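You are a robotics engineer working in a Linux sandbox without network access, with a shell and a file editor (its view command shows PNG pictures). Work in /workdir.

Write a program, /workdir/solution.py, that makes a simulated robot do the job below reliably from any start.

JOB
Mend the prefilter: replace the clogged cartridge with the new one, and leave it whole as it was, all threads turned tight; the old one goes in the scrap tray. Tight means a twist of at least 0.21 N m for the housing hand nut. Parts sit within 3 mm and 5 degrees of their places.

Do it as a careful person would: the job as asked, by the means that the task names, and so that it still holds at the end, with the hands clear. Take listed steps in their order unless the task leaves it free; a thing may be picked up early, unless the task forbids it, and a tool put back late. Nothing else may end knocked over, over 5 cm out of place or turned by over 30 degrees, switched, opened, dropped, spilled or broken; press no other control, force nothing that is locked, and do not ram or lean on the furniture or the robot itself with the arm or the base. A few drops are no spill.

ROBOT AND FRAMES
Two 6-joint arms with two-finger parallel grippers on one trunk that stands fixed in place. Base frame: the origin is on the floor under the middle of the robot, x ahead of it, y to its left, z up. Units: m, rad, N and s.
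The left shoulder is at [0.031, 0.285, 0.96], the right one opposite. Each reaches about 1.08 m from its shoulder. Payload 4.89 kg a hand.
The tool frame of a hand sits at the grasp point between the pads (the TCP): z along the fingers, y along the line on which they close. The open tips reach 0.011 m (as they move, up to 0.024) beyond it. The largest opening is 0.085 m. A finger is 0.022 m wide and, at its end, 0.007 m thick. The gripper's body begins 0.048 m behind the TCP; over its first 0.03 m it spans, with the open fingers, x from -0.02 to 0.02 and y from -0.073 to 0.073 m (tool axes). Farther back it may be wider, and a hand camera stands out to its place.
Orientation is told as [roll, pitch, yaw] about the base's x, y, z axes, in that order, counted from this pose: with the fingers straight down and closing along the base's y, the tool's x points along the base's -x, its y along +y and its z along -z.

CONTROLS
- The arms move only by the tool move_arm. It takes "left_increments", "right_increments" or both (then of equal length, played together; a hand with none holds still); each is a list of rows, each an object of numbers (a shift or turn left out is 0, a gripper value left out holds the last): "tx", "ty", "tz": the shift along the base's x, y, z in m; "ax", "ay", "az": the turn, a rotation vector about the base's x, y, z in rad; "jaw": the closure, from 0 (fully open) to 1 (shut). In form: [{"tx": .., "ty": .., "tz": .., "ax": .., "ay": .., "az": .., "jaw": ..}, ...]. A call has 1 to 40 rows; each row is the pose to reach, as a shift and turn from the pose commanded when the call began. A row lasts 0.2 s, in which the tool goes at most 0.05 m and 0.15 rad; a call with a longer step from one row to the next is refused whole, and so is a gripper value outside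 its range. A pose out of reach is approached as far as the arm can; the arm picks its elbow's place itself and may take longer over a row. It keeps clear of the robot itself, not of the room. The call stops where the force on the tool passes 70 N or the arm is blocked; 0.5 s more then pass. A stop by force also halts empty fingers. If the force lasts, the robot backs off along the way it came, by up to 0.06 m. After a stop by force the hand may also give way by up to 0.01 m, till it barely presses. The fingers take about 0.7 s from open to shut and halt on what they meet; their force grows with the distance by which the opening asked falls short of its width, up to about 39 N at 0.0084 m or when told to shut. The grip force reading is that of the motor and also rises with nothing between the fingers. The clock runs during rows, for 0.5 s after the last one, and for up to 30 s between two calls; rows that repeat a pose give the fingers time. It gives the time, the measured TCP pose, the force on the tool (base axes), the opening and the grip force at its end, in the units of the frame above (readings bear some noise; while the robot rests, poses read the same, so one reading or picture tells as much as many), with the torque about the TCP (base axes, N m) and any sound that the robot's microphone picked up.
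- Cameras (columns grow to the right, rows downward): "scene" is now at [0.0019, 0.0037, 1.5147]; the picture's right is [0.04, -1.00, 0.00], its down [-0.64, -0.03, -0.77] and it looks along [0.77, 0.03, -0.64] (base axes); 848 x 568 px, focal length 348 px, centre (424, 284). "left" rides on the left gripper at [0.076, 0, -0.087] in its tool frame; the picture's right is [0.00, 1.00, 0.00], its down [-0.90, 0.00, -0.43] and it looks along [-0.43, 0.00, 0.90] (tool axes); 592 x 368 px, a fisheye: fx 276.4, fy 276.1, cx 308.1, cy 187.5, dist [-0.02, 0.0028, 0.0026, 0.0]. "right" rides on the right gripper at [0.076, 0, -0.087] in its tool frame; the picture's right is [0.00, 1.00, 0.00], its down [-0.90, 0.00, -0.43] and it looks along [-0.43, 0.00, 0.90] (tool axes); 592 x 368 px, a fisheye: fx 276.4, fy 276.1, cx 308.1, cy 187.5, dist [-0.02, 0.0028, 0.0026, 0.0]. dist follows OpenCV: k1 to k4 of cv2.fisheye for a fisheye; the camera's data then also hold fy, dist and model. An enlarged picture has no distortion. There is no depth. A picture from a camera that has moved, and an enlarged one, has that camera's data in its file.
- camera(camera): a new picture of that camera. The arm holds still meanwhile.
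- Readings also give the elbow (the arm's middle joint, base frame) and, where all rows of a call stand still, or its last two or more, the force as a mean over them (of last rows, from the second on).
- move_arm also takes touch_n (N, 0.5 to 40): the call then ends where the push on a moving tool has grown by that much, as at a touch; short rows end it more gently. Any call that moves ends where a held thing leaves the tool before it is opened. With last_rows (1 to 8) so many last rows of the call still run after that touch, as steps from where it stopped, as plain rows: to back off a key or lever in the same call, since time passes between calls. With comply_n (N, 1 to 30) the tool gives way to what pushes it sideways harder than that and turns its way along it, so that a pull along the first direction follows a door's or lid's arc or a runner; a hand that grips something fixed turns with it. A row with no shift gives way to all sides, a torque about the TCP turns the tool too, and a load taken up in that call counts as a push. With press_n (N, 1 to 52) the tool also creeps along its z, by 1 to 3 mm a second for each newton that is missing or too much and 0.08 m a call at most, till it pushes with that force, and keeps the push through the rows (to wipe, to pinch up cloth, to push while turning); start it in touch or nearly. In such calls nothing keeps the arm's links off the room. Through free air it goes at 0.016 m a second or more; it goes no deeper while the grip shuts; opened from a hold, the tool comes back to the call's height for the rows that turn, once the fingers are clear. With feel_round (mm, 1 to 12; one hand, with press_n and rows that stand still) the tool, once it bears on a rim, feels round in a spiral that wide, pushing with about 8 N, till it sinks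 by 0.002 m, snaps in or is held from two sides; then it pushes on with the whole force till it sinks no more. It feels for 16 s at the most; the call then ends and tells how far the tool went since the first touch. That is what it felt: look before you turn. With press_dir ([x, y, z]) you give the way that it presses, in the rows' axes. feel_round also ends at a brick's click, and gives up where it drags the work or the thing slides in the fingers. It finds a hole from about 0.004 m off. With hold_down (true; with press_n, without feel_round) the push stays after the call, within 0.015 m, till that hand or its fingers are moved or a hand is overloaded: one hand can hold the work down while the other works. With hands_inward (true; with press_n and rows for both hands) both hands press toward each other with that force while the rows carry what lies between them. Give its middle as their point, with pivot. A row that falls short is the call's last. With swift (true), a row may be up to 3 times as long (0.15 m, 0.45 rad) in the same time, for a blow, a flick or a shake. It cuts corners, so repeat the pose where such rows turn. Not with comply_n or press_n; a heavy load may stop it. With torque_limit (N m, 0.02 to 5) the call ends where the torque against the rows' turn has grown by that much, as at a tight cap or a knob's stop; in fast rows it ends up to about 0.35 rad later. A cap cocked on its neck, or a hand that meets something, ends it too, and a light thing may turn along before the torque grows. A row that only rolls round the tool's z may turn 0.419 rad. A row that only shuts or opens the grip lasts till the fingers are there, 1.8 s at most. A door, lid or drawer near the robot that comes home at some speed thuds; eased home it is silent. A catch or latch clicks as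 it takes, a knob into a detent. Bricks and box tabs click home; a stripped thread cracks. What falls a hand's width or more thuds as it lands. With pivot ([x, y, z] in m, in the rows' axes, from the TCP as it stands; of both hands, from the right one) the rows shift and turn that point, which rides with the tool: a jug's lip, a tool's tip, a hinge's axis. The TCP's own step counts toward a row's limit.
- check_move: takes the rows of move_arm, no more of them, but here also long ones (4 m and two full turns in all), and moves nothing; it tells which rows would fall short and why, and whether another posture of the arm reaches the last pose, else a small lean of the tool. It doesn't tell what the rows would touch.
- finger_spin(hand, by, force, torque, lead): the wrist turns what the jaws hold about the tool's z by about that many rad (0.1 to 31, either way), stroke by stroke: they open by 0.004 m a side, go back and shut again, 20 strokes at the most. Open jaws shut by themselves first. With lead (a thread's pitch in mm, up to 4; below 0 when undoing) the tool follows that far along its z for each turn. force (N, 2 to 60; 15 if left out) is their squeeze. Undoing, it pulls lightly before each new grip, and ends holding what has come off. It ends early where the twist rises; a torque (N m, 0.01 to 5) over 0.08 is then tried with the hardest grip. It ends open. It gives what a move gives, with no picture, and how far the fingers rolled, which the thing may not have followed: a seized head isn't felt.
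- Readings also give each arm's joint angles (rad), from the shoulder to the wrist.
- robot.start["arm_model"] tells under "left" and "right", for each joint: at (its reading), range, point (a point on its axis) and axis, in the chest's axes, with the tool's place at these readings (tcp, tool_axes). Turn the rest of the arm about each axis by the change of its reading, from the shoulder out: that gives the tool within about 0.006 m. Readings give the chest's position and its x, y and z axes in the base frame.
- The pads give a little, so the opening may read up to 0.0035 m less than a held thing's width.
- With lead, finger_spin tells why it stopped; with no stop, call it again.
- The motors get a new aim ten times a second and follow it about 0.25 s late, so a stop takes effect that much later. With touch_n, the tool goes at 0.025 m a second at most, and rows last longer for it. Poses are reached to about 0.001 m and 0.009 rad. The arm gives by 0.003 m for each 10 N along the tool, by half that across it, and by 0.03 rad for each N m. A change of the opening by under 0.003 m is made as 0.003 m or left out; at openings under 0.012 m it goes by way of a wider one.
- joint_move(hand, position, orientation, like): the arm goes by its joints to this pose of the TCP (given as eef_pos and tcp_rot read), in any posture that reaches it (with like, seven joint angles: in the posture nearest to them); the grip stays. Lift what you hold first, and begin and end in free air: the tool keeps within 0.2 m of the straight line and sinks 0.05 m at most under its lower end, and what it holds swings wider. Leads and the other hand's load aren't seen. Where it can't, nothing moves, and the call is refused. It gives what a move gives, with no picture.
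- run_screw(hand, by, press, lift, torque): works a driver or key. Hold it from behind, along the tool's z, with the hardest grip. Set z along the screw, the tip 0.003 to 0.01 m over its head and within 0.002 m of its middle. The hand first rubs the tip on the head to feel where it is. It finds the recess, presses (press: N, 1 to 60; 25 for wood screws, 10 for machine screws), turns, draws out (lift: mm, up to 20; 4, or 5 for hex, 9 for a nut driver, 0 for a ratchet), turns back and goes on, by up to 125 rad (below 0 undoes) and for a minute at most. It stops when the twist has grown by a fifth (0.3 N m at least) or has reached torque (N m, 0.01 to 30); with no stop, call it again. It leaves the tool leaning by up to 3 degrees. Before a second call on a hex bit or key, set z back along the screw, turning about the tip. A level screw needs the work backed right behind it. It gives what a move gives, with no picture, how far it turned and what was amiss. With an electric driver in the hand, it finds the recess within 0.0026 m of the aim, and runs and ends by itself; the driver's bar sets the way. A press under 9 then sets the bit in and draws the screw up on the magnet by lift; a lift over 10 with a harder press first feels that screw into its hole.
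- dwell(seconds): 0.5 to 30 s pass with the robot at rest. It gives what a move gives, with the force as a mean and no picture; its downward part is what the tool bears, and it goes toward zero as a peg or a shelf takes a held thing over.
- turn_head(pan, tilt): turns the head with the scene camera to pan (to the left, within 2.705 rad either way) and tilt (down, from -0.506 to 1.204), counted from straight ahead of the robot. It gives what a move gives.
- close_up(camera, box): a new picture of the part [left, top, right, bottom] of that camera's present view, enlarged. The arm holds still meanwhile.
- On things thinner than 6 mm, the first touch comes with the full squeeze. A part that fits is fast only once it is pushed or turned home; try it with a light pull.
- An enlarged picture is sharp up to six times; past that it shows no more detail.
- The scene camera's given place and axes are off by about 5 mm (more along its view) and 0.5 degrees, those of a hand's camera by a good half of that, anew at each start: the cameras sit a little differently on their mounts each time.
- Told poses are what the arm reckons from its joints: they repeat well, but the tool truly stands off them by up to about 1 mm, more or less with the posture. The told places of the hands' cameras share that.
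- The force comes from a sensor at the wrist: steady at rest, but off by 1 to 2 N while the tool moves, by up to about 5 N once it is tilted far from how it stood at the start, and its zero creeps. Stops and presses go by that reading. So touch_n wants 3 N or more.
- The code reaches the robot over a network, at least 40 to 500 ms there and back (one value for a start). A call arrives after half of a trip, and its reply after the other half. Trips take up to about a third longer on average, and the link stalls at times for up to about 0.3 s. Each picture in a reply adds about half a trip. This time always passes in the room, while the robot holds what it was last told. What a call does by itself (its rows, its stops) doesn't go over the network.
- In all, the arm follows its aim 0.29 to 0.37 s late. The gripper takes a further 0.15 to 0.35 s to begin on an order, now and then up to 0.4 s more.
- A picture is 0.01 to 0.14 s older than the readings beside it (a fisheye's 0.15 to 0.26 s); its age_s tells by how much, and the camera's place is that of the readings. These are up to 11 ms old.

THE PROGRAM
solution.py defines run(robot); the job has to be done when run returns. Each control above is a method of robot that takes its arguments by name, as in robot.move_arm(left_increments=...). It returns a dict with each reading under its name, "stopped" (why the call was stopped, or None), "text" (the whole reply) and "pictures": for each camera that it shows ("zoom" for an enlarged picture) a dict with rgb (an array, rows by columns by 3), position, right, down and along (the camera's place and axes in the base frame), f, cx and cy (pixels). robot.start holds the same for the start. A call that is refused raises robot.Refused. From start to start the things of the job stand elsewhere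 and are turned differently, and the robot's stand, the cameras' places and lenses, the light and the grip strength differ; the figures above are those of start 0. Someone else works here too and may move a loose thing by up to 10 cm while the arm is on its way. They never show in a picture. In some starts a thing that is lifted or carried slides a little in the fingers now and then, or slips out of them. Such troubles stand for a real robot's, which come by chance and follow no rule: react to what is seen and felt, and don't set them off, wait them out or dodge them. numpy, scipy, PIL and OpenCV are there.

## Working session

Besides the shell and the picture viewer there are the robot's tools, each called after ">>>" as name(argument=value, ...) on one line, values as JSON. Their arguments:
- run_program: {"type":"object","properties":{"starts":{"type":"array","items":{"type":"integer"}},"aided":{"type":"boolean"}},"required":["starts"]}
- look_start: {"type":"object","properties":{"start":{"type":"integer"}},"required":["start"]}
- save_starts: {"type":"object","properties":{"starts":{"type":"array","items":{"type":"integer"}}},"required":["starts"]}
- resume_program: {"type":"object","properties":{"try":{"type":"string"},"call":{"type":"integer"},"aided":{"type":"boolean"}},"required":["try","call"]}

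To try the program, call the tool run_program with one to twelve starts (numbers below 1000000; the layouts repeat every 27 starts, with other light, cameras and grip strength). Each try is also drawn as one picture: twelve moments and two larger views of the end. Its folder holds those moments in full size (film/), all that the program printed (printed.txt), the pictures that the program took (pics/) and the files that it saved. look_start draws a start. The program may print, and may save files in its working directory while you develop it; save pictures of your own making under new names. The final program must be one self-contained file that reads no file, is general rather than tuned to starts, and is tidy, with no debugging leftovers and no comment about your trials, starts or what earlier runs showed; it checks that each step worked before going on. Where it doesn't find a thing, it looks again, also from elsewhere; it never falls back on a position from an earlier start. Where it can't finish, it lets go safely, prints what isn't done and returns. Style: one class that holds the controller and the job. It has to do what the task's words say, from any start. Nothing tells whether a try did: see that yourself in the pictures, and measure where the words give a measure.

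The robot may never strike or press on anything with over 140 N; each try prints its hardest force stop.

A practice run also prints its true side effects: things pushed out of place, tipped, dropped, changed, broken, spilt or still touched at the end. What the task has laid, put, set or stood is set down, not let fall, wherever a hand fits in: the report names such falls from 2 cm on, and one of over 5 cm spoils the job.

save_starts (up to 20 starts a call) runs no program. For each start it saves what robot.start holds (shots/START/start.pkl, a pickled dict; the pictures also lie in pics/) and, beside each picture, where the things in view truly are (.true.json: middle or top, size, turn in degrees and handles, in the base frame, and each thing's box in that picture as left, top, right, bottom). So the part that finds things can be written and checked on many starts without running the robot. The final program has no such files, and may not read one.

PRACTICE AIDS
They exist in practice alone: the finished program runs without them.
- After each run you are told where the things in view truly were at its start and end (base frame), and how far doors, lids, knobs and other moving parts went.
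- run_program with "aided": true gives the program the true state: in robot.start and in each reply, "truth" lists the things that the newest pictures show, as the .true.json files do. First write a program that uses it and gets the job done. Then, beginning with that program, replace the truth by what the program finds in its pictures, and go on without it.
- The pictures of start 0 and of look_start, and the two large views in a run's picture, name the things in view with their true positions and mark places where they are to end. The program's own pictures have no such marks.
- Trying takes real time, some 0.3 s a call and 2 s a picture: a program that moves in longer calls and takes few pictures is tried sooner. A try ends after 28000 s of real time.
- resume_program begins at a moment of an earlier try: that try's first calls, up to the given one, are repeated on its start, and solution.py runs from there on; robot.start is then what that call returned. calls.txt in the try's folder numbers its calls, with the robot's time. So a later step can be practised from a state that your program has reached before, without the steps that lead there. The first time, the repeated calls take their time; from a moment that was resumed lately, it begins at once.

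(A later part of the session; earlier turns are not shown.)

View /workdir/runs/042_start178/film.png

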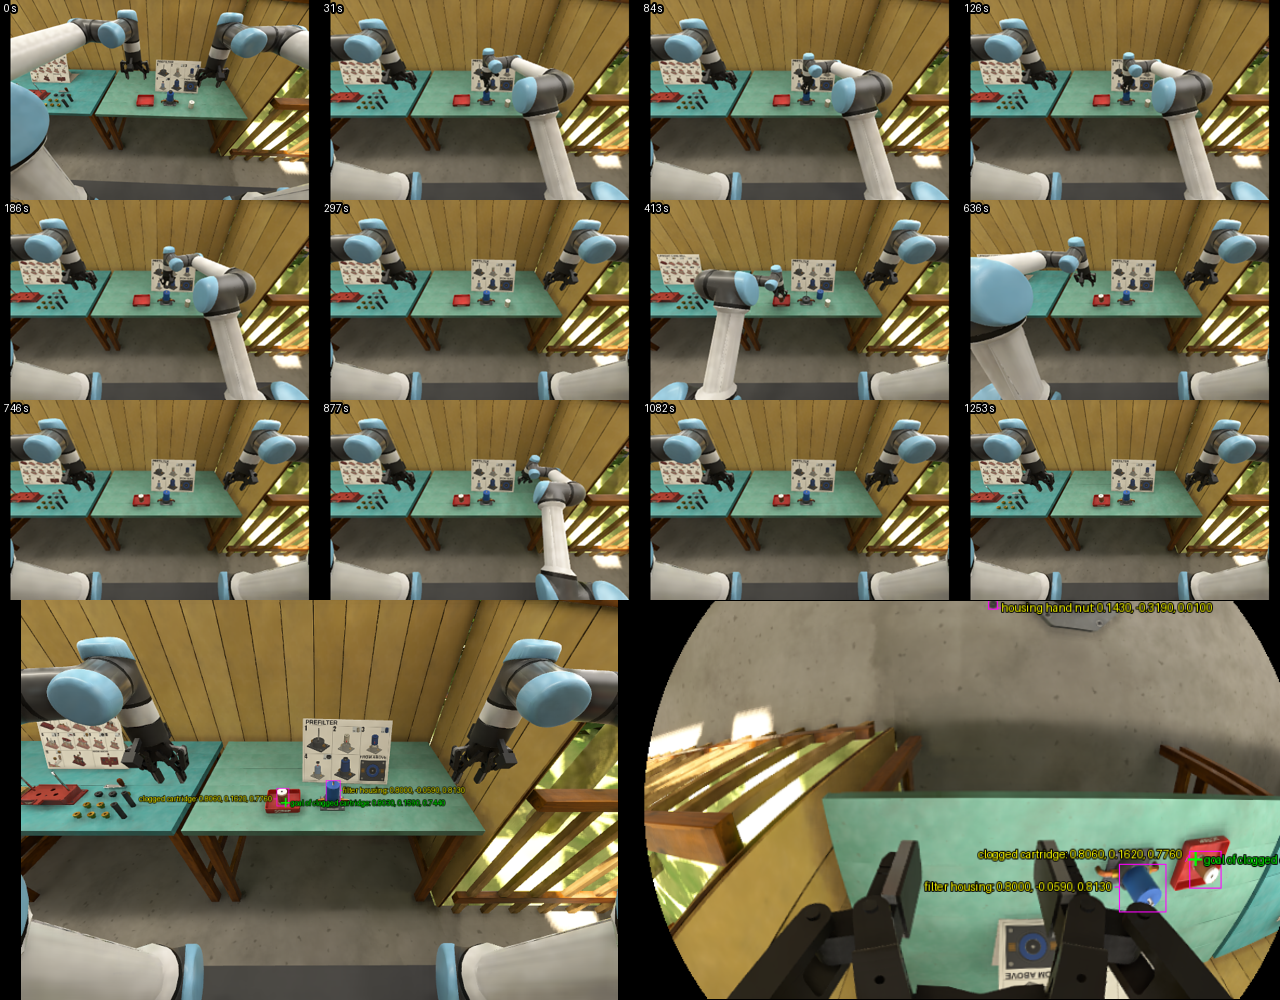

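```bash
cd /workdir && ls runs/042_start178 && ls runs/042_start178/pics | wc -l && sed -n 1,110p runs/042_start178/calls.txt | cut -c1-200
```

```text
calls.txt
film
film.png
pics
printed.txt
solution.py
796
1 2.9 s move_arm
2 5.3 s move_arm
3 6.7 s turn_head
4 7.1 s camera
5 7.7 s close_up
6 13.2 s move_arm
7 17.2 s move_arm
8 17.6 s camera
9 18.2 s close_up
10 22.9 s move_arm
11 24.9 s move_arm
12 25.3 s close_up
13 29.2 s move_arm
14 30.8 s move_arm
15 31.2 s close_up
16 33.9 s move_arm
17 36.0 s move_arm
18 37.8 s move_arm
19 39.4 s move_arm
20 44.5 s move_arm
21 44.8 s close_up
22 45.5 s close_up
23 46.5 s close_up
24 52.2 s move_arm
25 52.5 s close_up
26 55.4 s move_arm
27 55.7 s close_up
28 58.0 s move_arm
29 62.8 s move_arm
30 63.2 s close_up
31 63.8 s close_up
32 65.0 s close_up
33 67.2 s move_arm
34 71.5 s move_arm
35 73.2 s move_arm
36 73.6 s close_up
37 76.2 s move_arm
38 78.8 s move_arm
39 79.1 s close_up
40 81.3 s move_arm
41 84.3 s move_arm
42 86.7 s move_arm
43 91.3 s move_arm
44 96.6 s move_arm
45 98.2 s move_arm
46 100.5 s move_arm
47 105.2 s move_arm
48 110.7 s move_arm
49 112.3 s move_arm
50 114.6 s move_arm
51 119.2 s move_arm
52 124.7 s move_arm
53 126.4 s move_arm
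54 128.0 s move_arm
55 132.6 s move_arm
56 138.1 s move_arm
57 139.8 s move_arm
58 142.1 s move_arm
59 146.7 s move_arm
60 152.0 s move_arm
61 153.6 s move_arm
62 155.4 s move_arm
63 160.1 s move_arm
64 165.6 s move_arm
65 167.2 s move_arm
66 169.7 s move_arm
67 174.4 s move_arm
68 176.2 s move_arm
69 178.0 s move_arm
70 182.1 s move_arm
71 186.1 s move_arm
72 190.0 s move_arm
73 192.1 s move_arm
74 193.7 s move_arm
75 195.5 s move_arm
76 199.6 s move_arm
77 199.9 s close_up
78 200.8 s close_up
79 203.7 s close_up
80 206.1 s close_up
81 208.4 s close_up
82 210.6 s close_up
83 212.8 s close_up
84 215.4 s close_up
85 216.6 s close_up
86 220.2 s move_arm
87 220.6 s camera
88 221.3 s close_up
89 222.3 s close_up
90 223.3 s close_up
91 225.0 s close_up
92 227.9 s close_up
93 230.8 s close_up
94 233.5 s close_up
95 236.6 s close_up
96 239.8 s close_up
97 241.9 s close_up
98 242.9 s close_up
99 243.9 s close_up
100 244.9 s close_up
101 248.0 s move_arm
102 248.4 s camera
103 249.2 s close_up
104 250.2 s close_up
105 251.1 s close_up
106 252.6 s close_up
107 255.4 s close_up
108 258.3 s close_up
109 261.0 s close_up
110 263.9 s close_up
```

```bash
cd /workdir && sed -n 420,830p dev/main.py
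```

```text
            scale = 1.0 / np.maximum(z, 1e-3)
        return np.stack([view["cx"] - 0.5 + view["f"] * x * scale,
                         view["cy"] - 0.5 + view.get("fy", view["f"]) * y * scale], -1)

    @staticmethod
    def sample(image, pixels):
        flat = np.clip(pixels, -9, 9999).reshape(-1, 2).astype(np.float32)
        padded = np.pad(flat, ((0, 1024 - len(flat) % 1024), (0, 0))).reshape(-1, 1024, 2)
        values = cv2.remap(image, padded, None, cv2.INTER_LINEAR, borderValue=0).reshape(-1, *image.shape[2:])
        return values[:len(flat)].reshape(pixels.shape[:-1] + image.shape[2:])

    def shows(self, view, colour, points):
        return self.sample(view["colours"][colour], self.project(view, points))

    @staticmethod
    def colours(rgb):
        """How much each pixel looks like each material; the green bench sets the white balance."""
        rgb = cv2.GaussianBlur(rgb.astype(np.float32), (0, 0), 0.8) + 6.0
        red, blue = np.log(rgb[..., 0] / rgb[..., 1]), np.log(rgb[..., 2] / rgb[..., 1])
        light = rgb.max(-1)
        greenish = (red < -0.12) & (red > -0.55) & (blue < 0.02) & (blue > -0.35) & (light > 70)
        level, tint = 180.0, -0.28
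        if greenish.mean() > 0.01:
            level, tint = np.median(light[greenish]), np.median(red[greenish])
        light = light / level
        not_green = ramp(red - tint, 0.08, 0.16)
        if level > 225:  # an overexposed bench pales to white, but unlike the leaflet it bears no print
            blank = (not_green < 0.5) | (rgb[..., 1] > 250) & (blue - red > -0.015)
            not_green *= 1 - cv2.morphologyEx(blank.astype(np.uint8), cv2.MORPH_OPEN, np.ones((31, 31)))
        pale = ramp(red, 0.3, 0.2) * ramp(blue, -0.5, -0.4) * ramp(blue, 0.2, 0.1)
        maps = dict(
            bench=(1 - not_green) * ramp(red - tint, -0.35, -0.25) * ramp(blue, 0.08, 0.02) * ramp(light, 0.4, 0.55),
            blue=ramp(blue, 0.10, 0.22) * ramp(blue - red, 0.15, 0.3),
            red=ramp(red, 0.35, 0.55) * ramp(blue, -0.45, -0.3),
            white=not_green * pale * ramp(light, 0.35, 0.5),
            brown=ramp(red, 0.15, 0.3) * ramp(blue + 0.2 * red, -0.08, -0.18),
            copper=ramp(red, 0.15, 0.3) * ramp(blue, -0.35, -0.5) * ramp(light, 0.4, 0.6),
            dark=ramp(light, 0.62, 0.48) * ramp(np.abs(blue - red), 0.4, 0.25) * ramp(red, 0.4, 0.25))
        maps["soiled"] = np.maximum(maps["white"], maps["brown"])
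        return {name: values.astype(np.float32) for name, values in maps.items()}

    @staticmethod
    def outline(eye, tops, axes, radius, length):
        """Points round the silhouettes of cylinders: top arc, side, foot arc, side."""
        rise = np.sum((eye - tops) * axes, -1, keepdims=True)
        level = eye - tops - rise * axes
        half = np.arccos(np.minimum(radius / (np.linalg.norm(level, axis=-1, keepdims=True) + 1e-9), 1.0))
        s = (np.arange(6) + 0.5) / 6
        near, far = half * (2 * s - 1), half + 2 * (np.pi - half) * s
        angle = np.concatenate([np.where(rise > 0, far, near), -half + 0 * s,
                                np.where(rise < -length, far, near), half + 0 * s], -1)[..., None]
        depth = np.concatenate([0 * s, s, 1 + 0 * s, s])[:, None] * length
        radial = np.cos(angle) * unit(level)[:, None] + np.sin(angle) * np.cross(axes, unit(level))[:, None]
        return tops[:, None] + radius * radial - depth * axes[:, None]

    def match(self, view, part, tops, axes, margin):
        """The pose, among those given, whose silhouette has the part's colour inside and not outside."""
        spec = PARTS[part]
        tops, axes = (array.reshape(-1, 3) for array in np.broadcast_arrays(tops, axes))
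        towards = unit(view["position"] - tops)
        rims = tops + spec["radius"] * unit(towards - np.sum(towards * axes, -1, keepdims=True) * axes)
        mantle = rims - np.array([0.25, 0.5, 0.75])[:, None, None] * spec["body"] * axes
        likely = (self.shows(view, spec["side"], mantle).max(0) > 0.3) | (part == NUT)  # a low mantle may be hidden
        if not likely.any():
            return tops[0], axes[0], 0.0
        tops, axes = tops[likely], axes[likely]

        def likeness(grow):
            radius, length = spec["radius"] + grow, spec["body"] + 2 * grow
            points = self.outline(view["position"], tops + grow * axes, axes, radius, length)
            return self.shows(view, spec["colour"], points).mean(-1)

        scores = 0.7 * likeness(-margin) + 0.3 * likeness(-0.4 * min(spec["radius"], spec["body"])) - likeness(margin)
        best = np.argmax(scores)
        return tops[best], axes[best], scores[best]

    def edges(self, eye, spec, tops, axes):
        """Points on the edges of a part in these poses, the edges' directions, and which of them the eye sees."""
        rise = np.sum((eye - tops) * axes, -1, keepdims=True)
        level = eye - tops - rise * axes
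        distance = np.linalg.norm(level, axis=-1, keepdims=True) + 1e-9
        rows = []
        for radius, depth in spec["rings"] + spec["bores"] + spec.get("roots", []):
            count = 36 if radius > 0.25 * spec["radius"] else 16
            angle = (np.arange(count) + 0.5) * 2 * np.pi / count
            facing = (rise > 0.01) if depth == 0 else (rise < -depth - 0.01) & (depth >= spec["body"])
            near = np.cos(angle) > radius / distance
            if (radius, depth) in spec["rings"]:
                seen = facing | near
            else:
                seen = facing & (near | ((radius, depth) in spec["bores"]))
            rows.append(np.broadcast_arrays(angle, radius, depth, False, seen))
        count = int(spec["body"] / 0.004) + 1
        angle = np.arccos(np.minimum(spec["radius"] / distance, 1.0)) * np.repeat([-1, 1], count)
        depth = np.tile(np.arange(count) + 0.5, 2) * spec["body"] / count
        rows.append(np.broadcast_arrays(angle, spec["radius"], depth, True, distance > spec["radius"]))
        angle, radius, depth, wall, seen = (np.concatenate(column, -1)[..., None] for column in zip(*rows))
        axes, towards = axes[:, None], unit(level)[:, None]
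        aside = np.cross(axes, towards)
        points = tops[:, None] + radius * (np.cos(angle) * towards + np.sin(angle) * aside) - depth * axes
        if self.base is not None:
            seen[(apart(points, self.base) < CUP_RADIUS) & (points[..., 2] < self.base[2] + CUP_RIM)] = False
        return points, np.where(wall, axes, np.cos(angle) * aside - np.sin(angle) * towards), seen[..., 0]

    @staticmethod
    def gradients(rgb, blur):
        """The structure tensor of a picture: xx, xy and yy at each pixel."""
        down, right = np.gradient(np.log(cv2.GaussianBlur(rgb.astype(np.float32), (0, 0), blur) + 20), axis=(0, 1))
        return np.stack([(right * right).sum(-1), (right * down).sum(-1), (down * down).sum(-1)], -1)

    def trace(self, view, points, directions):
        """Edge points in the picture, and the edges' normals there."""
        pixels = self.project(view, points)
        return pixels, unit(self.project(view, points + 1e-4 * directions) - pixels)[..., ::-1] * [1, -1]

    def contrast(self, tensor, pixels, normals):
        """How much more the picture changes along the normals than across them."""
        xx, xy, yy = np.moveaxis(self.sample(tensor, pixels), -1, 0)
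        x, y = np.moveaxis(normals, -1, 0)
        return (xx - yy) * (x * x - y * y) + 4 * xy * x * y

    def rate(self, view, spec, tops, axes):
        """For each pose, the share of the part's edges that run along edges of the picture."""
        tensor = self.gradients(view["rgb"], 2.0)
        tensor /= tensor[..., :1] + tensor[..., 2:] + 0.012 ** 2
        scores = []
        for first in range(0, len(tops), 2000):
            batch = slice(first, first + 2000)
            points, directions, seen = self.edges(view["position"], spec, tops[batch], axes[batch])
            along = self.contrast(tensor, *self.trace(view, points, directions)) * seen
            scores.append(along.sum(-1) / np.maximum(seen.sum(-1), 20))
        return np.concatenate(scores)

    def snap(self, tensor, pixels, normals, reach):
        """The likeliest edge of the picture within reach of each pixel, and whether there is one."""
        steps = np.arange(-reach, reach + 0.1, 0.5)
        normal = normals[:, None]
        line = pixels[:, None] + steps[:, None] * normal
        sharp = np.mean([self.contrast(tensor, line + k * normal[..., ::-1] * [1, -1], normal) for k in (-2, 0, 2)], 0)
        sharp = np.sqrt(np.maximum(sharp, 0.0))
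        peak = (sharp >= np.roll(sharp, 1, 1)) & (sharp > np.roll(sharp, -1, 1))
        peak &= (sharp > 0.008) & (np.abs(steps) < reach)
        merit = peak * np.sqrt(sharp) * np.exp(-0.85 * (steps / reach) ** 2)
        best = np.clip(merit.argmax(1), 1, len(steps) - 2)
        a, b, c = (sharp[np.arange(len(best)), best + k] for k in (-1, 0, 1))
        offset = steps[best] + 0.25 * (a - c) / np.minimum(a - 2 * b + c, -1e-9)
        return pixels + offset[:, None] * normals, merit.max(1) > 0

    def refine(self, view, tensor, spec, top, axis, freedom):
        """Draws a pose onto the picture's edges along the rows of freedom (shift, turn); gives it with its support."""
        def moved(q):
            return top + (q @ freedom)[:3], Rotation.from_rotvec((q @ freedom)[3:])

        def misses(q):
            place, turn = moved(q)
            return np.sum((self.project(view, place + turn.apply(local)) - found) * normals, -1)[good]

        q = np.zeros(len(freedom))
        for reach in (5.0, 3.0, 2.5):
            place, turn = moved(q)
            edges = self.edges(view["position"], spec, place[None], turn.apply(axis)[None])
            points, directions, seen = (array[0] for array in edges)
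            local = turn.inv().apply(points - place)
            pixels, normals = self.trace(view, points, directions)
            found, good = self.snap(tensor, pixels, normals, reach)
            good &= seen
            if good.sum() < 10:
                return top, axis, 0.0
            q = least_squares(lambda q: np.r_[misses(q), 0.5 * q], q, loss="cauchy", f_scale=0.7).x
        place, turn = moved(q)
        return place, turn.apply(axis), np.exp(-0.5 * misses(q) ** 2).sum() / seen.sum()

    def fit(self, view, part, tops, axes, freedom):
        """Refines the best few of the poses given; gives the top, the axis and the quality of the best."""
        spec = PARTS[part]
        tops, axes = (array.reshape(-1, 3) for array in np.broadcast_arrays(tops, axes))
        scores = self.rate(view, spec, tops, axes)
        tensor = self.gradients(view["rgb"], 1.0)
        fits = []
        for _ in range(5):
            best = np.argmax(scores)
            fits.append(self.refine(view, tensor, spec, tops[best], axes[best], freedom))
            unlike = np.linalg.norm(tops - tops[best], axis=1) + 0.03 * np.linalg.norm(axes - axes[best], axis=1)
            scores[unlike < 0.003] = -1
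        tops, axes, support = map(np.array, zip(*fits))
        quality = (support + self.rate(view, spec, tops, axes)) / 2
        best = np.argmax(quality)
        return tops[best], axes[best], quality[best]

    def close_look(self, camera, part, top, axis, margin):
        spec = PARTS[part]
        ends = top - np.outer([0.0, spec["body"]], axis)
        spans = 1.2 * (spec["radius"] * np.sqrt(np.maximum(1 - axis * axis, 0.0)) + margin)
        return self.look(camera, np.array([ends + step for step in np.vstack([np.diag(spans), -np.diag(spans)])]))

    def inspect(self, camera, part, top, axis, spans, swings=(0.0, 0.0, 0.0)):
        """Fits a part that is within spans along, and swings about, the base's axes of a pose."""
        view = self.close_look(camera, part, top, axis, max(spans) + 0.004)
        half = 0.5 * PARTS[part]["body"]
        axes = Rotation.from_rotvec(grid(np.zeros(3), swings, 0.06).reshape(-1, 3)).apply(axis)
        step = 0.001 if len(axes) < 12 else 0.002
        tops = grid(top - half * axis, spans, step).reshape(-1, 1, 3) + half * axes
        return self.fit(view, part, tops, axes, np.diag([*spans, *[0.1 * any(swings)] * 3]))

    def measure(self, camera, part, top, axis, spans, swings=(0.0, 0.0, 0.0), least=GOOD_FIT):
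        *pose, quality = self.inspect(camera, part, top, axis, spans, swings)
        if quality < least:
            self.missed[part].append(top)
            raise RuntimeError(f"the {camera} camera does not find the {part} where it should be")
        return pose

    def inspect_hold(self):
        """Checks that the part is still in the fingers, and measures how it sits there."""
        hand, part, point, axis = self.held
        self.check_hold()
        position, frame = self.pose(hand)
        slide = slide_room(part)
        top, axis = position + frame @ point - 0.4 * slide * UP, frame @ axis
        view = self.close_look(hand, part, top, axis, 0.018)
        shifts = grid(np.zeros(3), (0.012, 0.0, 0.008 + 0.4 * slide), 0.001).reshape(-1, 3) @ frame.T
        turns = Rotation.from_rotvec(np.linspace(-0.32, 0.32, 17)[:, None] * frame[:, 1]).apply(axis)
        freedom = np.zeros((4, 6))
        freedom[:3, :3], freedom[3, 3:] = frame.T * [[0.01], [0.001], [0.01]], 0.1 * frame[:, 1]
        best = GOOD_FIT
        for aside in np.outer([0.0, 0.001, -0.001, 0.002, -0.002], frame[:, 1]):
            seen, turned, quality = self.fit(view, part, top + aside + shifts[:, None], turns, freedom)
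            if quality > best:
                best, self.held = quality, (hand, part, frame.T @ (seen - position), frame.T @ turned)
            if best > SURE_FIT:
                break

    def check_hold(self):
        hand, part, _, axis = self.held
        if abs(self.readings[hand + "_grip_width"] - grip_width(part, axis) + 0.0015) > 0.004:
            raise RuntimeError(f"the {part} is not in the fingers")

    # ------------------------------------------------------------------ finding things

    def spot_filter(self):
        """The housing's top as the scene camera sees it, or None."""
        view = self.look("scene")
        _, _, stats, middles = cv2.connectedComponentsWithStats((view["colours"]["blue"] > 0.5).astype(np.uint8))
        tops = [np.zeros((0, 3))]
        for u, v in middles[1:][stats[1:, cv2.CC_STAT_AREA] > 60]:
            ray = unit((u - view["cx"]) * view["right"] + (v - view["cy"]) * view["down"] + view["f"] * view["along"])
            line = view["position"] + np.arange(0.7, 1.5, 0.02)[:, None] * ray + 0.04 * UP
            line = line[(line[:, 0] < 1.15) & (np.abs(line[:, 1]) < 0.6) & (line[:, 2] < 1.05)]
            tops += [grid(point, (0.0, 0.006, 0.009), 0.003).reshape(-1, 3) for point in line]
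        tops = np.vstack(tops)
        for _ in range(3):
            if not len(tops):
                break
            guess = self.match(view, HOUSING, tops, UP, 0.004)[0]
            zoom = self.close_look("scene", HOUSING, guess, UP, 0.04)
            nearby = self.along_ray(zoom, guess, 0.3, 0.03, 0.0013)
            top, _, quality = self.fit(zoom, HOUSING, nearby, UP, 0.03 * np.eye(6)[:3])
            if quality > GOOD_FIT:
                return top
            tops = tops[np.linalg.norm(self.project(view, tops) - self.project(view, guess), axis=1) > 12]
        return None

    @staticmethod
    def along_ray(view, point, depth, width, step):
        """Points round the line of sight through a point."""
        line = point + np.arange(-depth, depth, 10 * step)[:, None] * unit(point - view["position"])
        return grid(line[:, None, None, None], (0.0, 0.6 * width, width), step)

    def find_filter(self):
        """Finds the filter from the head, then measures it with a hand: two opposite views and a touch."""
        self.rest()
        self.base = None
        for pan in (0.0, 0.35, -0.35):
            self.call("turn_head", pan=pan, tilt=0.75)
            rough = self.spot_filter()
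            if rough is not None:
                break
        else:
            raise RuntimeError("the filter is not to be seen")
        self.base = rough - PARTS[HOUSING]["seat"] * UP
        hand = self.nearer_hand()
        self.set_jaws(hand, 0.044)
        nearer = -0.05 * unit((rough - ARM_BASE[hand]) * [1, 1, 0])
        self.travel(hand, self.seat(NUT) + nearer + 0.1 * UP, self.plumb(hand, 0.0))
        nearby = self.along_ray(self.lens("scene"), rough, 0.06, 0.03, 0.0015)
        top = self.match(self.look(hand), HOUSING, nearby, UP, 0.002)[0]
        top = self.measure(hand, HOUSING, top, UP, (0.014, 0.014, 0.02))[0] + PARTS[NUT]["height"] * UP
        sights = []
        for roll in (-np.pi / 2, np.pi / 2):
            self.base = top - PARTS[NUT]["seat"] * UP
            self.roll_to(hand, roll)
            self.go(hand, top + 0.038 * UP)
            sights.append(self.measure(hand, NUT, top, UP, (0.012, 0.012, 0.008))[0])
        top = np.mean(sights, 0)
        self.go(hand, top + 0.02 * UP, within=0.001)
        if self.feel_to(hand, top - 0.01 * UP, 4.0) < 0.002:
            raise RuntimeError("the fingers do not feel the housing")
        lid = np.r_[top[:2], self.pose(hand)[0][2] - FINGER_TIP]
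        self.go(hand, top + 0.038 * UP)
        self.base = lid - PARTS[HOUSING]["seat"] * UP
        self.calibrate(hand, sights[1], self.seat(NUT))
        self.calibrate("scene", rough, lid)
        self.places = {part: (self.seat(part), UP) for part in (OLD, HOUSING, NUT)}
        return True

    def calibrate_other_hand(self):
        """Shows the filter, whose place is known by now, to the other hand's camera: from above, then close by."""
        self.survey(NUT)
        plan = self.plan_grip(HOUSING, hands=[hand for hand in HANDS if not self.camera_errors[hand].any()])
        if plan:
            hand, frame, _ = plan
            self.travel(hand, self.base, frame)
            for part, gap in ((HOUSING, 0.07), (NUT, 0.03)):
                self.descend(hand, self.seat(part) + gap * UP)
                seen = self.measure(hand, part, self.seat(part), UP, (0.008, 0.008, 0.008))[0]
                self.calibrate(hand, seen, self.seat(part))
        return True

    def find_tray(self, view):
        """Updates the tray's rim from the red patch in a picture; tells whether it was seen."""
        step = 0.002
        points = grid(self.base + 0.5 * TRAY_RIM * UP, (0.35, 0.55, 0.0), step)[:, :, 0]
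        red = (self.shows(view, "red", points) > 0.5).astype(np.uint8)
        red = cv2.morphologyEx(red, cv2.MORPH_OPEN, np.ones((3, 3)))
        red = cv2.morphologyEx(red, cv2.MORPH_CLOSE, np.ones((9, 9)))
        patches = cv2.findContours(red, cv2.RETR_EXTERNAL, cv2.CHAIN_APPROX_SIMPLE)[0]
        patch = max(patches, key=cv2.contourArea, default=None)
        if patch is None or cv2.contourArea(patch) * step ** 2 < 0.008:
            return False
        corners = cv2.boxPoints(cv2.minAreaRect(patch))[:, ::-1] * step + points[0, 0, :2]
        corners = corners.mean(0) + 0.92 * (corners - corners.mean(0))
        self.tray = np.c_[corners, np.full(4, self.base[2] + TRAY_RIM)]
        return True

    def map_bench(self, view):
        """Notes the direction of the pipes, the foot of the leaflet, and where the bench is free."""
        around = grid(np.zeros(3), (0.07, 0.07, 0.0), 0.002).reshape(-1, 3)
        around = around[np.linalg.norm(around, axis=1) < 0.07]
        copper = self.shows(view, "copper", self.base + 0.028 * UP + around)
        angle = np.angle(np.sum(copper * (around[:, 0] + 1j * around[:, 1]) ** 2)) / 2
        self.pipes = np.array([np.cos(angle), np.sin(angle), 0.0])
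        step = 0.003
        points = grid(self.base, (0.35, 0.6, 0.0), step)[:, :, 0]
        free = cv2.medianBlur((self.shows(view, "bench", points) > 0.5).astype(np.uint8), 7)
        wide = cv2.findNonZero(cv2.morphologyEx(free, cv2.MORPH_OPEN, np.ones((11, 11))))
        if wide is None:
            raise RuntimeError("the bench is not to be seen")
        whole = cv2.fillConvexPoly(np.zeros_like(free), cv2.convexHull(wide), 1)
        room, inland = (step * cv2.distanceTransform(np.pad(mask, 1), cv2.DIST_L2, 5)[1:-1, 1:-1]
                        for mask in (free, whole))
        self.bench = (points.reshape(-1, 3), room.ravel(), inland.ravel())
        hidden = whole * (free == 0) * (self.shows(view, "red", points) < 0.5) * (points[..., 0] > self.base[0] + 0.09)
        paper = cv2.morphologyEx(hidden, cv2.MORPH_OPEN, np.ones((25, 25)))
        feet = np.array([points[column.argmax(), k] for k, column in enumerate(paper.T) if k % 5 == 0 and column.any()])
        if len(feet) > 10:
            line = np.polyval(siegelslopes(feet[:, 0], feet[:, 1]), feet[:, 1])
            self.leaflet = np.c_[line, feet[:, 1:]][feet[:, 0] < line + 0.04]

    def floors(self, view, part):
        """Points of the bench and of the tray's floor where the part may be."""
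        points, _, inland = self.bench
        points = points[(inland > 0.015) & (apart(points, self.base) < 0.55)]
        ring = points[:, None] + (PARTS[part]["radius"] + 0.008) * BEARINGS[::5]
        red = self.shows(view, "red", ring).mean(1)
        points[red > 0.3] += TRAY_FLOOR * UP
        possible = (self.shows(view, "bench", ring).mean(1) + red > 0.2) & (apart(points, self.base) > 0.05)
        for other, (top, _) in self.places.items():
            if other != part:
                possible &= apart(points, top) > 0.03
        for foot in self.leaflet:
            possible &= (points[:, 0] < foot[0] - 0.008) | (np.abs(points[:, 1] - foot[1]) > 0.01)
        return points[possible]

    def search_bench(self, camera, view, part, sought=True):
        """Finds by colour where a part may rest, and takes a close look there; gives its pose or None."""
        spec = PARTS[part]
        floors = self.floors(view, part)
        sights = []
        for tilt in spec["tilts"]:
            axes = np.sin(tilt) * BEARINGS[::3] + np.cos(tilt) * UP
            axes, swing = (axes[:1], 0.0) if is_vertical(axes[0]) else (axes, np.pi)
            middles = floors + (rest_height(part, tilt) - 0.5 * spec["body"] * np.cos(tilt)) * UP
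            middles = middles[self.shows(view, spec["colour"], middles) > 0.3]
            for _ in range(3):
                if not len(middles):
                    break
                guess, axis, score = self.match(view, part, middles[:, None] + 0.5 * spec["body"] * axes, axes, 0.0025)
                if score < 0.3:
                    break
                middles = middles[apart(middles, guess - 0.5 * spec["body"] * axis) > 0.02]
                spans = (0.014, 0.012, 0.0) if swing else (0.026, 0.016, 0.0)
                top, axis, quality = self.inspect(camera, part, guess, axis, spans, (0.0, 0.0, swing))
                score = self.match(view, part, top, axis, 0.0025)[2]
                merit = quality + 0.3 * score
                doubts = sum(apart(top, place) < 0.006 for place in self.missed[part])
                if quality > GOOD_FIT and score > 0.25 and merit > 0.7 and doubts < (2 if camera in HANDS else 1):
                    sights.append((merit - 0.01 * tilt, top, axis))
                    break
            if tilt == 0 and part not in self.upset and (sights or not sought):
                break
        return max(sights, key=lambda sight: sight[0])[1:] if sights else None

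    def search_rod(self, camera, view, part):
        """Looks for a part on the rod, where it may hang higher than its seat; gives its pose or None."""
        swings = self.wobble(part, UP)
        spans = (0.0, 0.005 + 0.02 * swings[0], 0.024)
        top, axis, quality = self.inspect(camera, part, self.seat(part) + 0.02 * UP, UP, spans, swings)
        return (top, axis) if quality > GOOD_FIT else None

    def wobble(self, part, axis):
        """How far a part may be turned from the pose in which it is expected."""
        if not is_vertical(axis):
```

```bash
cd /workdir && sed -n 830,1203p dev/main.py
```

```text
        if not is_vertical(axis):
            return 0.0, 0.0, 0.25
        return (0.18, 0.18, 0.0) if part in self.upset and self.on_rod(part) else (0.0, 0.0, 0.0)

    def overview(self):
        return self.look("scene", grid(self.base, (0.27, 0.54, 0.0), 0.27))

    def viewpoints(self):
        """Pictures of the bench from one place after another: the head first, then the hands."""
        self.rest()
        view = self.overview()
        self.map_bench(view)
        self.find_tray(view)
        yield "scene", view
        for hand in HANDS:
            for side in (0.28, 0.1):
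                self.travel(hand, self.base + [-0.12, side * OUTWARD[hand], 0.28], attitude(0.0, 0.12))
                view = self.look(hand)
                if self.tray is None:
                    self.find_tray(view)
                yield hand, view
            self.rest()

    def survey(self, part):
        """Looks over the bench with the hands aside, notes where the loose parts are, and finds the part."""
        first, second = (self.search_rod, self.search_bench)[::1 if self.on_rod(part) else -1]
        for camera, view in self.viewpoints():
            pose = first(camera, view, part) or second(camera, view, part)
            if pose:
                self.places[part] = pose
            for other in PARTS:
                if camera == "scene" and other != part and not self.on_rod(other):
                    sight = self.search_bench(camera, view, other, sought=False)
                    if sight:
                        self.places[other] = sight
            if pose and self.tray is not None:
                self.rest()
                return
        self.places.pop(part, None)
        raise RuntimeError(f"the {part if self.tray is not None else 'scrap tray'} is not to be seen")

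    # ------------------------------------------------------------------ the thread

    def plumb(self, hand, roll):
        """Tool axes straight down over the rod, with the last joint at this roll."""
        frame = attitude(0.0, 0.0)
        return attitude(roll - self.wrist(hand, self.base, frame)[1], 0.0)

    def sweep(self, hand, angle, climb, first=(), last=(), **options):
        """Rolls the plumb tool about its own axis while it climbs; tells whether it was stopped."""
        count = int(abs(angle) / 0.4) + 1
        steps = np.outer([*np.arange(1, count + 1) / count, 1.0], [0, 0, climb, 0, 0, angle])
        return self.play(hand, [*steps, *(steps[-1] + [0, 0, lift, 0, 0, 0] for lift in last)], first, **options)

    def roll_to(self, hand, roll, first=()):
        self.sweep(hand, roll - self.wrist(hand, *self.pose(hand))[1], 0.0, first)

    def regrip(self, hand, roll, top):
        """Opens, winds the wrist back to roll and shuts on the nut again, whose top is at this height."""
        self.roll_to(hand, roll, first=[{"jaw": 0.48}])
        aim = grip_point(NUT, np.r_[self.base[:2], top], UP, attitude(0.0, 0.0), PARTS[NUT]["grip"])
        if np.linalg.norm(self.pose(hand)[0] - aim) > 0.0007:
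            self.go(hand, aim, self.plumb(hand, roll))
        self.set_jaws(hand, 0.0)
        if not 0.026 < self.readings[hand + "_grip_width"] < 0.036:
            raise RuntimeError("the fingers miss the nut")

    def unscrew(self, hand, top):
        """Undoes the nut stroke by stroke until a light pull lifts it."""
        lead = PITCH * STROKE / (2 * np.pi)
        for _ in range(12):
            self.regrip(hand, -STROKE / 2, top)
            slack = self.readings[hand + "_contact_force"][2]
            start = self.pose(hand)[0][2]
            if self.sweep(hand, STROKE, lead, last=[0.002] * 3):
                raise RuntimeError("the nut does not turn")
            top = min(top + lead, self.seat(NUT)[2] + THREAD_LENGTH)
            pull = slack - self.readings[hand + "_contact_force"][2]
            if pull < 2.5 and self.pose(hand)[0][2] - start > lead + 0.001:
                if self.feel_to(hand, self.pose(hand)[0] + 0.014 * UP, 6.0) < 0.004:
                    return
        raise RuntimeError("the nut does not come off")

    def screw_down(self, hand, top):
        """Runs the nut down its thread with long sweeps, and tightens it with short, careful strokes."""
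        lead = PITCH * STROKE / (2 * np.pi)
        while top > self.seat(NUT)[2] + 0.003:
            self.regrip(hand, STROKE / 2, top)
            starting = top > self.seat(NUT)[2] + THREAD_LENGTH - 0.003
            if self.sweep(hand, -STROKE, -lead - 0.001 * starting, torque_limit=0.12):
                break
            top -= lead
        self.regrip(hand, 1.5, top)
        if not any(self.tighten(hand, 12.0) and self.tighten(hand, 1.5) for _ in range(4)):
            raise RuntimeError("the nut does not come tight")

    def tighten(self, hand, angle):
        reply = self.call("finger_spin", hand=hand, by=angle, lead=PITCH * 1000, torque=TWIST)
        return "rose to the torque" in (reply["stopped"] or "")

    # ------------------------------------------------------------------ handling parts

    def hover(self, hand, part, position, frame):
        """Stops the open hand over a position, clear of the part, and measures the part from there."""
        top, axis = self.places[part]
        fixed = self.on_rod(part)
        height = max(extent(part, top, axis)[1], self.base[2] + ROD_TIP * fixed) + 0.04
        self.set_jaws(hand, open_width(part, frame.T @ axis))
        self.travel(hand, position, frame)
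        self.descend(hand, np.r_[position[:2], height])
        spans = (0.01, 0.01, 0.01) if fixed else (0.016, 0.016, 0.003)
        return self.measure(hand, part, top, axis, spans, self.wobble(part, axis))

    def approach(self, part, plan):
        """Brings an open hand round the part, looking again on the way; gives the hand."""
        if not plan:
            raise RuntimeError(f"no grip gets at the {part}")
        hand, frame, depth = plan
        top, axis = self.places[part]
        seen, turned = self.hover(hand, part, grip_point(part, top, axis, frame, depth), frame)
        if not is_vertical(axis):
            frame = Rotation.from_rotvec(np.angle(complex(*turned[:2]) / complex(*axis[:2])) * UP).as_matrix() @ frame
        position = grip_point(part, seen, turned, frame, depth)
        self.go(hand, np.r_[position[:2], self.pose(hand)[0][2]], frame, within=0.002)
        self.descend(hand, position)
        swings = np.minimum(self.wobble(part, axis), 0.05)
        top, axis = self.measure(hand, part, seen, turned, (0.006, 0.006, 0.002), swings, 0.8 * GOOD_FIT)
        if apart(top, self.base) < 0.002:
            top[:2] = self.base[:2]
        self.places[part] = (top, axis)
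        self.go(hand, grip_point(part, top, axis, frame, depth), frame, within=0.0007)
        return hand

    def descend(self, hand, position):
        if self.pose(hand)[0][2] > position[2] + 0.003 and self.feel_to(hand, position, 5.0) > 0.004:
            raise RuntimeError(f"the {hand} hand meets something on its way down")

    def lift(self, hand, part):
        """Takes the part that the open hand stands round, and lifts it clear."""
        top, axis = self.places[part]
        position, frame = self.pose(hand)
        point, axis = frame.T @ (top - position), frame.T @ axis
        axis = unit(axis * ([0, 1, 0] if by_ends(axis) else [1, 0, 1]))  # the fingers square it and centre it
        point[1] = axis[1] * PARTS[part]["height"] / 2
        hold = (hand, part, point, axis)
        if part == NUT and self.on_rod(NUT):
            self.unscrew(hand, top[2])
            self.held = hold
        else:
            self.set_jaws(hand, 0.0)
            self.held = hold
            self.check_hold()
            if self.feel_to(hand, position + 0.015 * UP, 20.0) > 0.006:
                self.release()
                raise RuntimeError(f"the {part} is stuck")
        self.rise(hand, self.travel_height(frame, self.held))
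        self.check_hold()
        self.missed[part].clear()

    def carry(self, top, gap, tilt=0.0):
        """Carries the held part until it hangs gap short of its place; the housing goes back as it was turned."""
        hand, part, point, axis = self.held
        self.places[part] = (top, UP)
        yaw = yaw_of(self.pose(hand)[1])
        as_found = yaw - self.swivel if part == HOUSING and part not in self.upset and self.on_rod(part) else None
        _, position, frame = self.stance(hand, part, (point, axis), top, tilt, self.obstacles(part), as_found)
        if position is None:
            raise RuntimeError(f"the {hand} hand cannot take the {part} to its place")
        if part == HOUSING:
            self.swivel += yaw_of(frame) - yaw
        self.places[part] = (position + frame @ point, frame @ axis)
        self.travel(hand, position + gap * UP, frame)
        self.descend(hand, position + gap * UP)

    def line_up(self, gap, within=0.003):
        """Measures the hold and sets the part square over its place; gives the tool's position for that place."""
        self.inspect_hold()
        hand, part, point, axis = self.held
        top, wanted = self.places[part]
        frame = self.pose(hand)[1]
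        frame = Rotation.from_rotvec(np.cross(frame @ axis, wanted)).as_matrix() @ frame
        self.go(hand, top - frame @ point + gap * UP, frame, within=within)
        return top - frame @ point

    def release(self):
        hand, part, _, axis = self.held
        self.set_jaws(hand, open_width(part, axis))
        self.held = None

    def set_down(self, floor, tilt=0.0):
        """Brings the held part to rest on a point of the bench or of the tray."""
        hand, part = self.held[:2]
        self.carry(floor + rest_height(part, tilt) * UP, SLIDE, tilt)
        if abs(self.feel_to(hand, self.line_up(0.02) - 0.012 * UP, 4.0) - 0.012) > 0.005:
            raise RuntimeError(f"the {part} does not come to rest where it should")
        self.check_hold()
        self.release()

    def park(self, tilt=0.0):
        self.set_down(self.free_spot(*self.held[:2])[0], tilt)

    def stand_up(self, part):
        """Moves a fallen or far part to a free spot, as nearly upright as one grip can bring it."""
        for tilt in PARTS[part]["tilts"]:
            plan = self.plan_grip(part, tilt=tilt)
            if plan or tilt == resting_tilt(part, self.places[part][1]):
                break
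        if plan:
            self.lift(self.approach(part, plan), part)
            self.park(tilt)
        else:
            self.drag_free(part)

    def drag_free(self, part):
        """Draws a part that no grip gets at towards the open, under the tips of the shut fingers."""
        top, axis = self.places[part]
        things = self.obstacles(part)
        ends = top - np.outer([0.0, 0.5, 1.0], PARTS[part]["body"] * axis)
        crest = np.r_[ends[1, :2], extent(part, top, axis)[1]]
        drawn = ends + np.multiply.outer([0.3 * DRAG, DRAG], BEARINGS)[:, :, None]
        room = (apart(drawn[..., None, :], things[:, :3]) - things[:, 3]).min((2, 3))
        spot = self.free_spot(self.nearer_hand(), part)[0]
        way = BEARINGS[np.argmax(np.minimum(room, 0.05).sum(0) + 0.005 * BEARINGS @ unit(spot - crest))]
        frames = itertools.starmap(attitude, itertools.product(YAWS, LEANS))
        poses = [(abs(way @ frame[:, 1]), crest - FINGER_TIP * frame[:, 2], frame) for frame in frames]
        plans = {hand: self.best_pose(hand, part, poses, 0.0, things) for hand in HANDS}
        hand = min(HANDS, key=lambda name: plans[name][0])
        _, position, frame = plans[hand]
        if position is None:
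            self.missed[part].append(top)
            raise RuntimeError(f"the {part} is out of reach")
        position = position + (self.hover(hand, part, position, frame)[0] - top) * [1, 1, 0] - 0.003 * way
        self.set_jaws(hand, 0.0)
        self.go(hand, position + 0.012 * UP, frame)
        self.feel_to(hand, position - 0.006 * UP, 3.0)
        self.play(hand, np.linspace(np.zeros(6), np.r_[DRAG * way, 0, 0, 0], 16), press_n=3, press_dir=[0, 0, -1])
        self.upset.add(part)

    def slide_on(self):
        """Lowers the held part over the rod; where it catches, it is lined up anew and then feels for the hole."""
        hand, part = self.held[:2]
        top = self.seat(part) + THREAD_LENGTH * (part == NUT) * UP
        gap = self.base[2] + ROD_TIP + 0.012 + PARTS[part]["height"] - top[2]
        self.carry(top, gap + slide_room(part) - 0.01)
        for caught in range(4):
            position = self.line_up(gap, 0.003 if caught else 0.001)
            if self.feel_to(hand, position - 0.004 * UP, 5.0) > 0.0065 and caught:
                self.play(hand, np.zeros((3, 6)), press_n=8, feel_round=4, press_dir=[0, 0, -1])
            gap = self.pose(hand)[0][2] - position[2] + 0.004
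            if gap < 0.0065:
                break
        else:
            raise RuntimeError(f"the {part} does not go over the rod")
        self.check_hold()
        if part != NUT:
            self.feel_to(hand, self.pose(hand)[0] - 0.006 * UP, 12.0)
        self.release()

    def put_away(self):
        """Puts the held part down on a free spot or, failing that, right where it is."""
        hand, part, _, axis = self.held
        tilt = resting_tilt(part, self.pose(hand)[1] @ axis)
        for tries_left in (2, 1, 0):
            if not self.held or self.readings[hand + "_grip_width"] < 0.015:
                break
            try:
                if tries_left:
                    self.rise(hand, self.travel_height(self.pose(hand)[1], self.held))
                    self.map_bench(self.overview())
                    return self.park(tilt)
                self.feel_to(hand, np.r_[self.pose(hand)[0][:2], self.base[2] + FINGER_TIP], 4.0)
            except RuntimeError as trouble:
                print(f"Could not yet put the {part} down: {trouble}")
        self.upset.add(part)
        self.held = None

    def let_go(self):
        if self.held:
            self.put_away()
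        for hand in HANDS:
            if self.readings[hand + "_finger_force"] > 5:
                self.set_jaws(hand, self.readings[hand + "_grip_width"] + 0.016)

    # ------------------------------------------------------------------ the job

    def in_tray(self, part):
        top, axis = self.places[part]
        middle = tuple(map(float, top - 0.5 * PARTS[part]["height"] * axis))
        return cv2.pointPolygonTest(self.tray[:, :2].astype(np.float32), middle[:2], True) > 0.012

    def stands_at(self, hand, part, top, tolerance):
        """Draws the hand back and looks whether the part stands upright at top."""
        self.rise(hand, max(top[2], self.base[2] + ROD_TIP * self.on_rod(part)) + 0.04)
        return np.linalg.norm(self.measure(hand, part, top, UP, (0.008, 0.008, 0.008))[0] - top) < tolerance

    def take_off(self, part):
        self.survey(part)
        if self.on_rod(part):
            hand = self.approach(part, self.plan_grip(part, leans=[0.0] if part == NUT else LEANS))
            self.lift(hand, part)
            self.park()
            return self.stands_at(hand, part, self.places[part][0], 0.008)
        if self.in_tray(part):
            self.stand_up(part)
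            self.survey(part)
        return not self.in_tray(part)

    def scrap(self):
        self.survey(OLD)
        if self.in_tray(OLD):
            return True
        floor, tilt = self.tray.mean(0) + (TRAY_FLOOR - TRAY_RIM) * UP, resting_tilt(OLD, self.places[OLD][1])
        plan = self.plan_grip(OLD, floor + rest_height(OLD, tilt) * UP, tilt)
        if plan:
            self.lift(self.approach(OLD, plan), OLD)
            self.set_down(floor, tilt)
        else:
            self.stand_up(OLD)
        self.survey(OLD)
        return self.in_tray(OLD)

    def put_on(self, part):
        for _ in range(5):
            self.survey(part)
            upright = resting_tilt(part, self.places[part][1]) == 0
            plan = upright and self.plan_grip(part, self.seat(part), leans=[0.0] if part == NUT else LEANS)
            if plan:
                break
            self.stand_up(part)
        hand = self.approach(part, plan)
        over_seat = self.places[part][0][2] - self.seat(part)[2]
        threaded = part == NUT and self.on_rod(NUT) and over_seat < THREAD_LENGTH + 0.002
        if not threaded:
            self.lift(hand, part)
            self.slide_on()
        if part == NUT:
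            self.screw_down(hand, self.places[NUT][0][2])
        return self.stands_at(hand, part, self.seat(part), 0.0025)

    def run(self):
        steps = [
            ("find the filter", self.find_filter),
            ("check the second hand's camera", self.calibrate_other_hand),
            ("undo the hand nut", lambda: self.take_off(NUT)),
            ("take the housing off", lambda: self.take_off(HOUSING)),
            ("put the clogged cartridge in the scrap tray", self.scrap),
            ("fit the new cartridge", lambda: self.put_on(NEW)),
            ("put the housing back", lambda: self.put_on(HOUSING)),
            ("screw the hand nut tight", lambda: self.put_on(NUT)),
        ]
        undone, blocked = [], False
        for name, step in steps:
            if blocked or not self.attempt(name, step):
                undone.append(name)
                blocked = blocked or step != self.scrap or self.on_rod(OLD)
        self.attempt("take the hands clear", lambda: self.rest() or True)
        if undone:
            print("Not done:", "; ".join(undone))

    def attempt(self, name, step):
        for _ in range(6):
            try:
                self.let_go()
                if step():
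                    print("Done:", name)
                    return True
                print(f"Could not yet {name}: the check afterwards failed")
            except (RuntimeError, self.robot.Refused) as trouble:
                print(f"Could not yet {name}: {trouble}")
        return False


def run(robot):
    PrefilterJob(robot).run()
```

```bash
cd /workdir && ls runs/042_start178/pics | sed -n 1,12p; ls runs/042_start178/pics | grep -E "^0(6[5-9]|7[0-9]|8[0-9])" | tr '\n' ' '; cat dev/pics.py | head -40; cat dev/footer.py
```

```text
000_left.json
000_left.png
000_right.json
000_right.png
000_scene.json
000_scene.png
005_scene.json
005_scene.png
006_zoom.json
006_zoom.png
010_right.json
010_right.png
import glob,sys
from PIL import Image
def picmap(run):
    L=[l for l in open('/workdir/runs/%s/log.txt'%run) if l.startswith('#') and ' close_up ' in l]
    P=sorted(glob.glob('/workdir/runs/%s/pics/*_zoom.png'%run),key=lambda p:int(p.split('/')[-1].split('_')[0]))[-len(L):]
    return {int(l.split()[0][1:]):p for l,p in zip(L,P)}
if __name__=='__main__':
    d=picmap(sys.argv[1]); ims=[Image.open(d[int(k)]).convert('RGB') for k in sys.argv[2:]]
    ims=[i.resize((int(i.width*450/i.height),450)) for i in ims]
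    o=Image.new('RGB',(sum(i.width for i in ims),450)); x=0
    for i in ims: o.paste(i,(x,0)); x+=i.width
    o.save('/workdir/v/a.png')


# ---- development logging ----
import time as _time, traceback as _tb
_NAMES = {NUT: "housing hand nut", HOUSING: "filter housing", OLD: "clogged cartridge", NEW: "new cartridge"}
_T = {}
_N = [0]
_r = lambda v, n=4: np.round(np.asarray(v, float), n).tolist()
_LOG = open("log.txt", "w")
def _log(*a):
    _LOG.write(" ".join(map(str, a)) + "\n"); _LOG.flush()
import builtins as _b
def print(*a):
    _log(*a)
    if not a[0].startswith("Done"): _b.print("#%d" % _N[0], " ".join(a)[:170])
def _truth_top(part):
    t = _T.get(_NAMES[part])
    return None if t is None else np.array([t["centre"][0], t["centre"][1], t["foot_top_z"][1]])
def _wrap():
    P = PrefilterJob
    call, fit, match = P.call, P.fit, P.match
    def call2(self, control, **a):
        rep = call(self, control, **a)
        _N[0] += 1
        for t in rep.get("truth") or []:
            _T[t["name"]] = t
        who = [f.name for f in _tb.extract_stack()[:-1] if f.name not in ("run", "attempt", "<lambda>", "play", "move", "<module>", "call2") and hasattr(P, f.name)]
        h = a.get("hand") or ("left" if "left_increments" in a else "right" if "right_increments" in a else None)
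        s = "#%d %s %s" % (_N[0], rep.get("time_s", ""), ">".join(who[-3:]))
        if h:
            g = lambda k: rep.get(h + k)
            s += " %s p%s r%s F%s Tz%s w%s" % (h[0].upper(), g("_eef_pos"), g("_tcp_rot"), g("_contact_force"), g("_wrist_torque")[2], g("_grip_width"))
            extra = [l for l in rep["text"].split("\n") if not l.startswith(("left_", "right_", "chest", "head", "time_s", "left joints", "right joints")) and l != rep["stopped"] and not l.startswith("stops so far")]
            if rep["stopped"]: s += " STOP " + rep["stopped"][:90]
            if extra: s += " " + str(extra)
        else:
            s += " %s %s" % (control, a)
        _log(s.replace(", ", ","))
        return rep
    def fit2(self, view, part, tops, axes, freedom):
        o = fit(self, view, part, tops, axes, freedom)
        t = _truth_top(part)
        _log("     fit", part, _r(o[0]), "axis", _r(o[1][:2], 3), "q %.2f" % o[2], "moved", _r((o[0] - tops.reshape(-1, 3).mean(0)) * 1e3, 1), "" if t is None else "ERR %s tilt %s" % (_r((o[0] - t) * 1e3, 1), _T[_NAMES[part]].get("tilt")))
        return o
    def match2(self, view, part, tops, axes, margin):
        o = match(self, view, part, tops, axes, margin)
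        t = _truth_top(part)
        _log("     match", part, _r(o[0]), _r(o[1], 2), "score %.2f" % o[2], "" if t is None else "err %s" % _r((o[0] - t) * 1e3, 1))
        return o
    P.call, P.fit, P.match = call2, fit2, match2
    cal = P.calibrate
    def cal2(self, camera, seen, known):
        cal(self, camera, seen, known)
        _log("     calibrate", camera, _r(self.camera_errors[camera] * 1e3, 2), "base", _r(self.base))
    P.calibrate = cal2
    ft = P.find_tray
    def ft2(self, view):
        o = ft(self, view)
        t = _T.get("scrap tray")
        _log("     tray", o, self.tray is not None and _r(self.tray.mean(0), 3), self.tray is not None and _r([apart(self.tray[0], self.tray[1]), apart(self.tray[1], self.tray[2])], 3), t and t["centre"], "pipes", self.pipes is not None and _r(self.pipes, 2))
        return o
    P.find_tray = ft2
_wrap()
```

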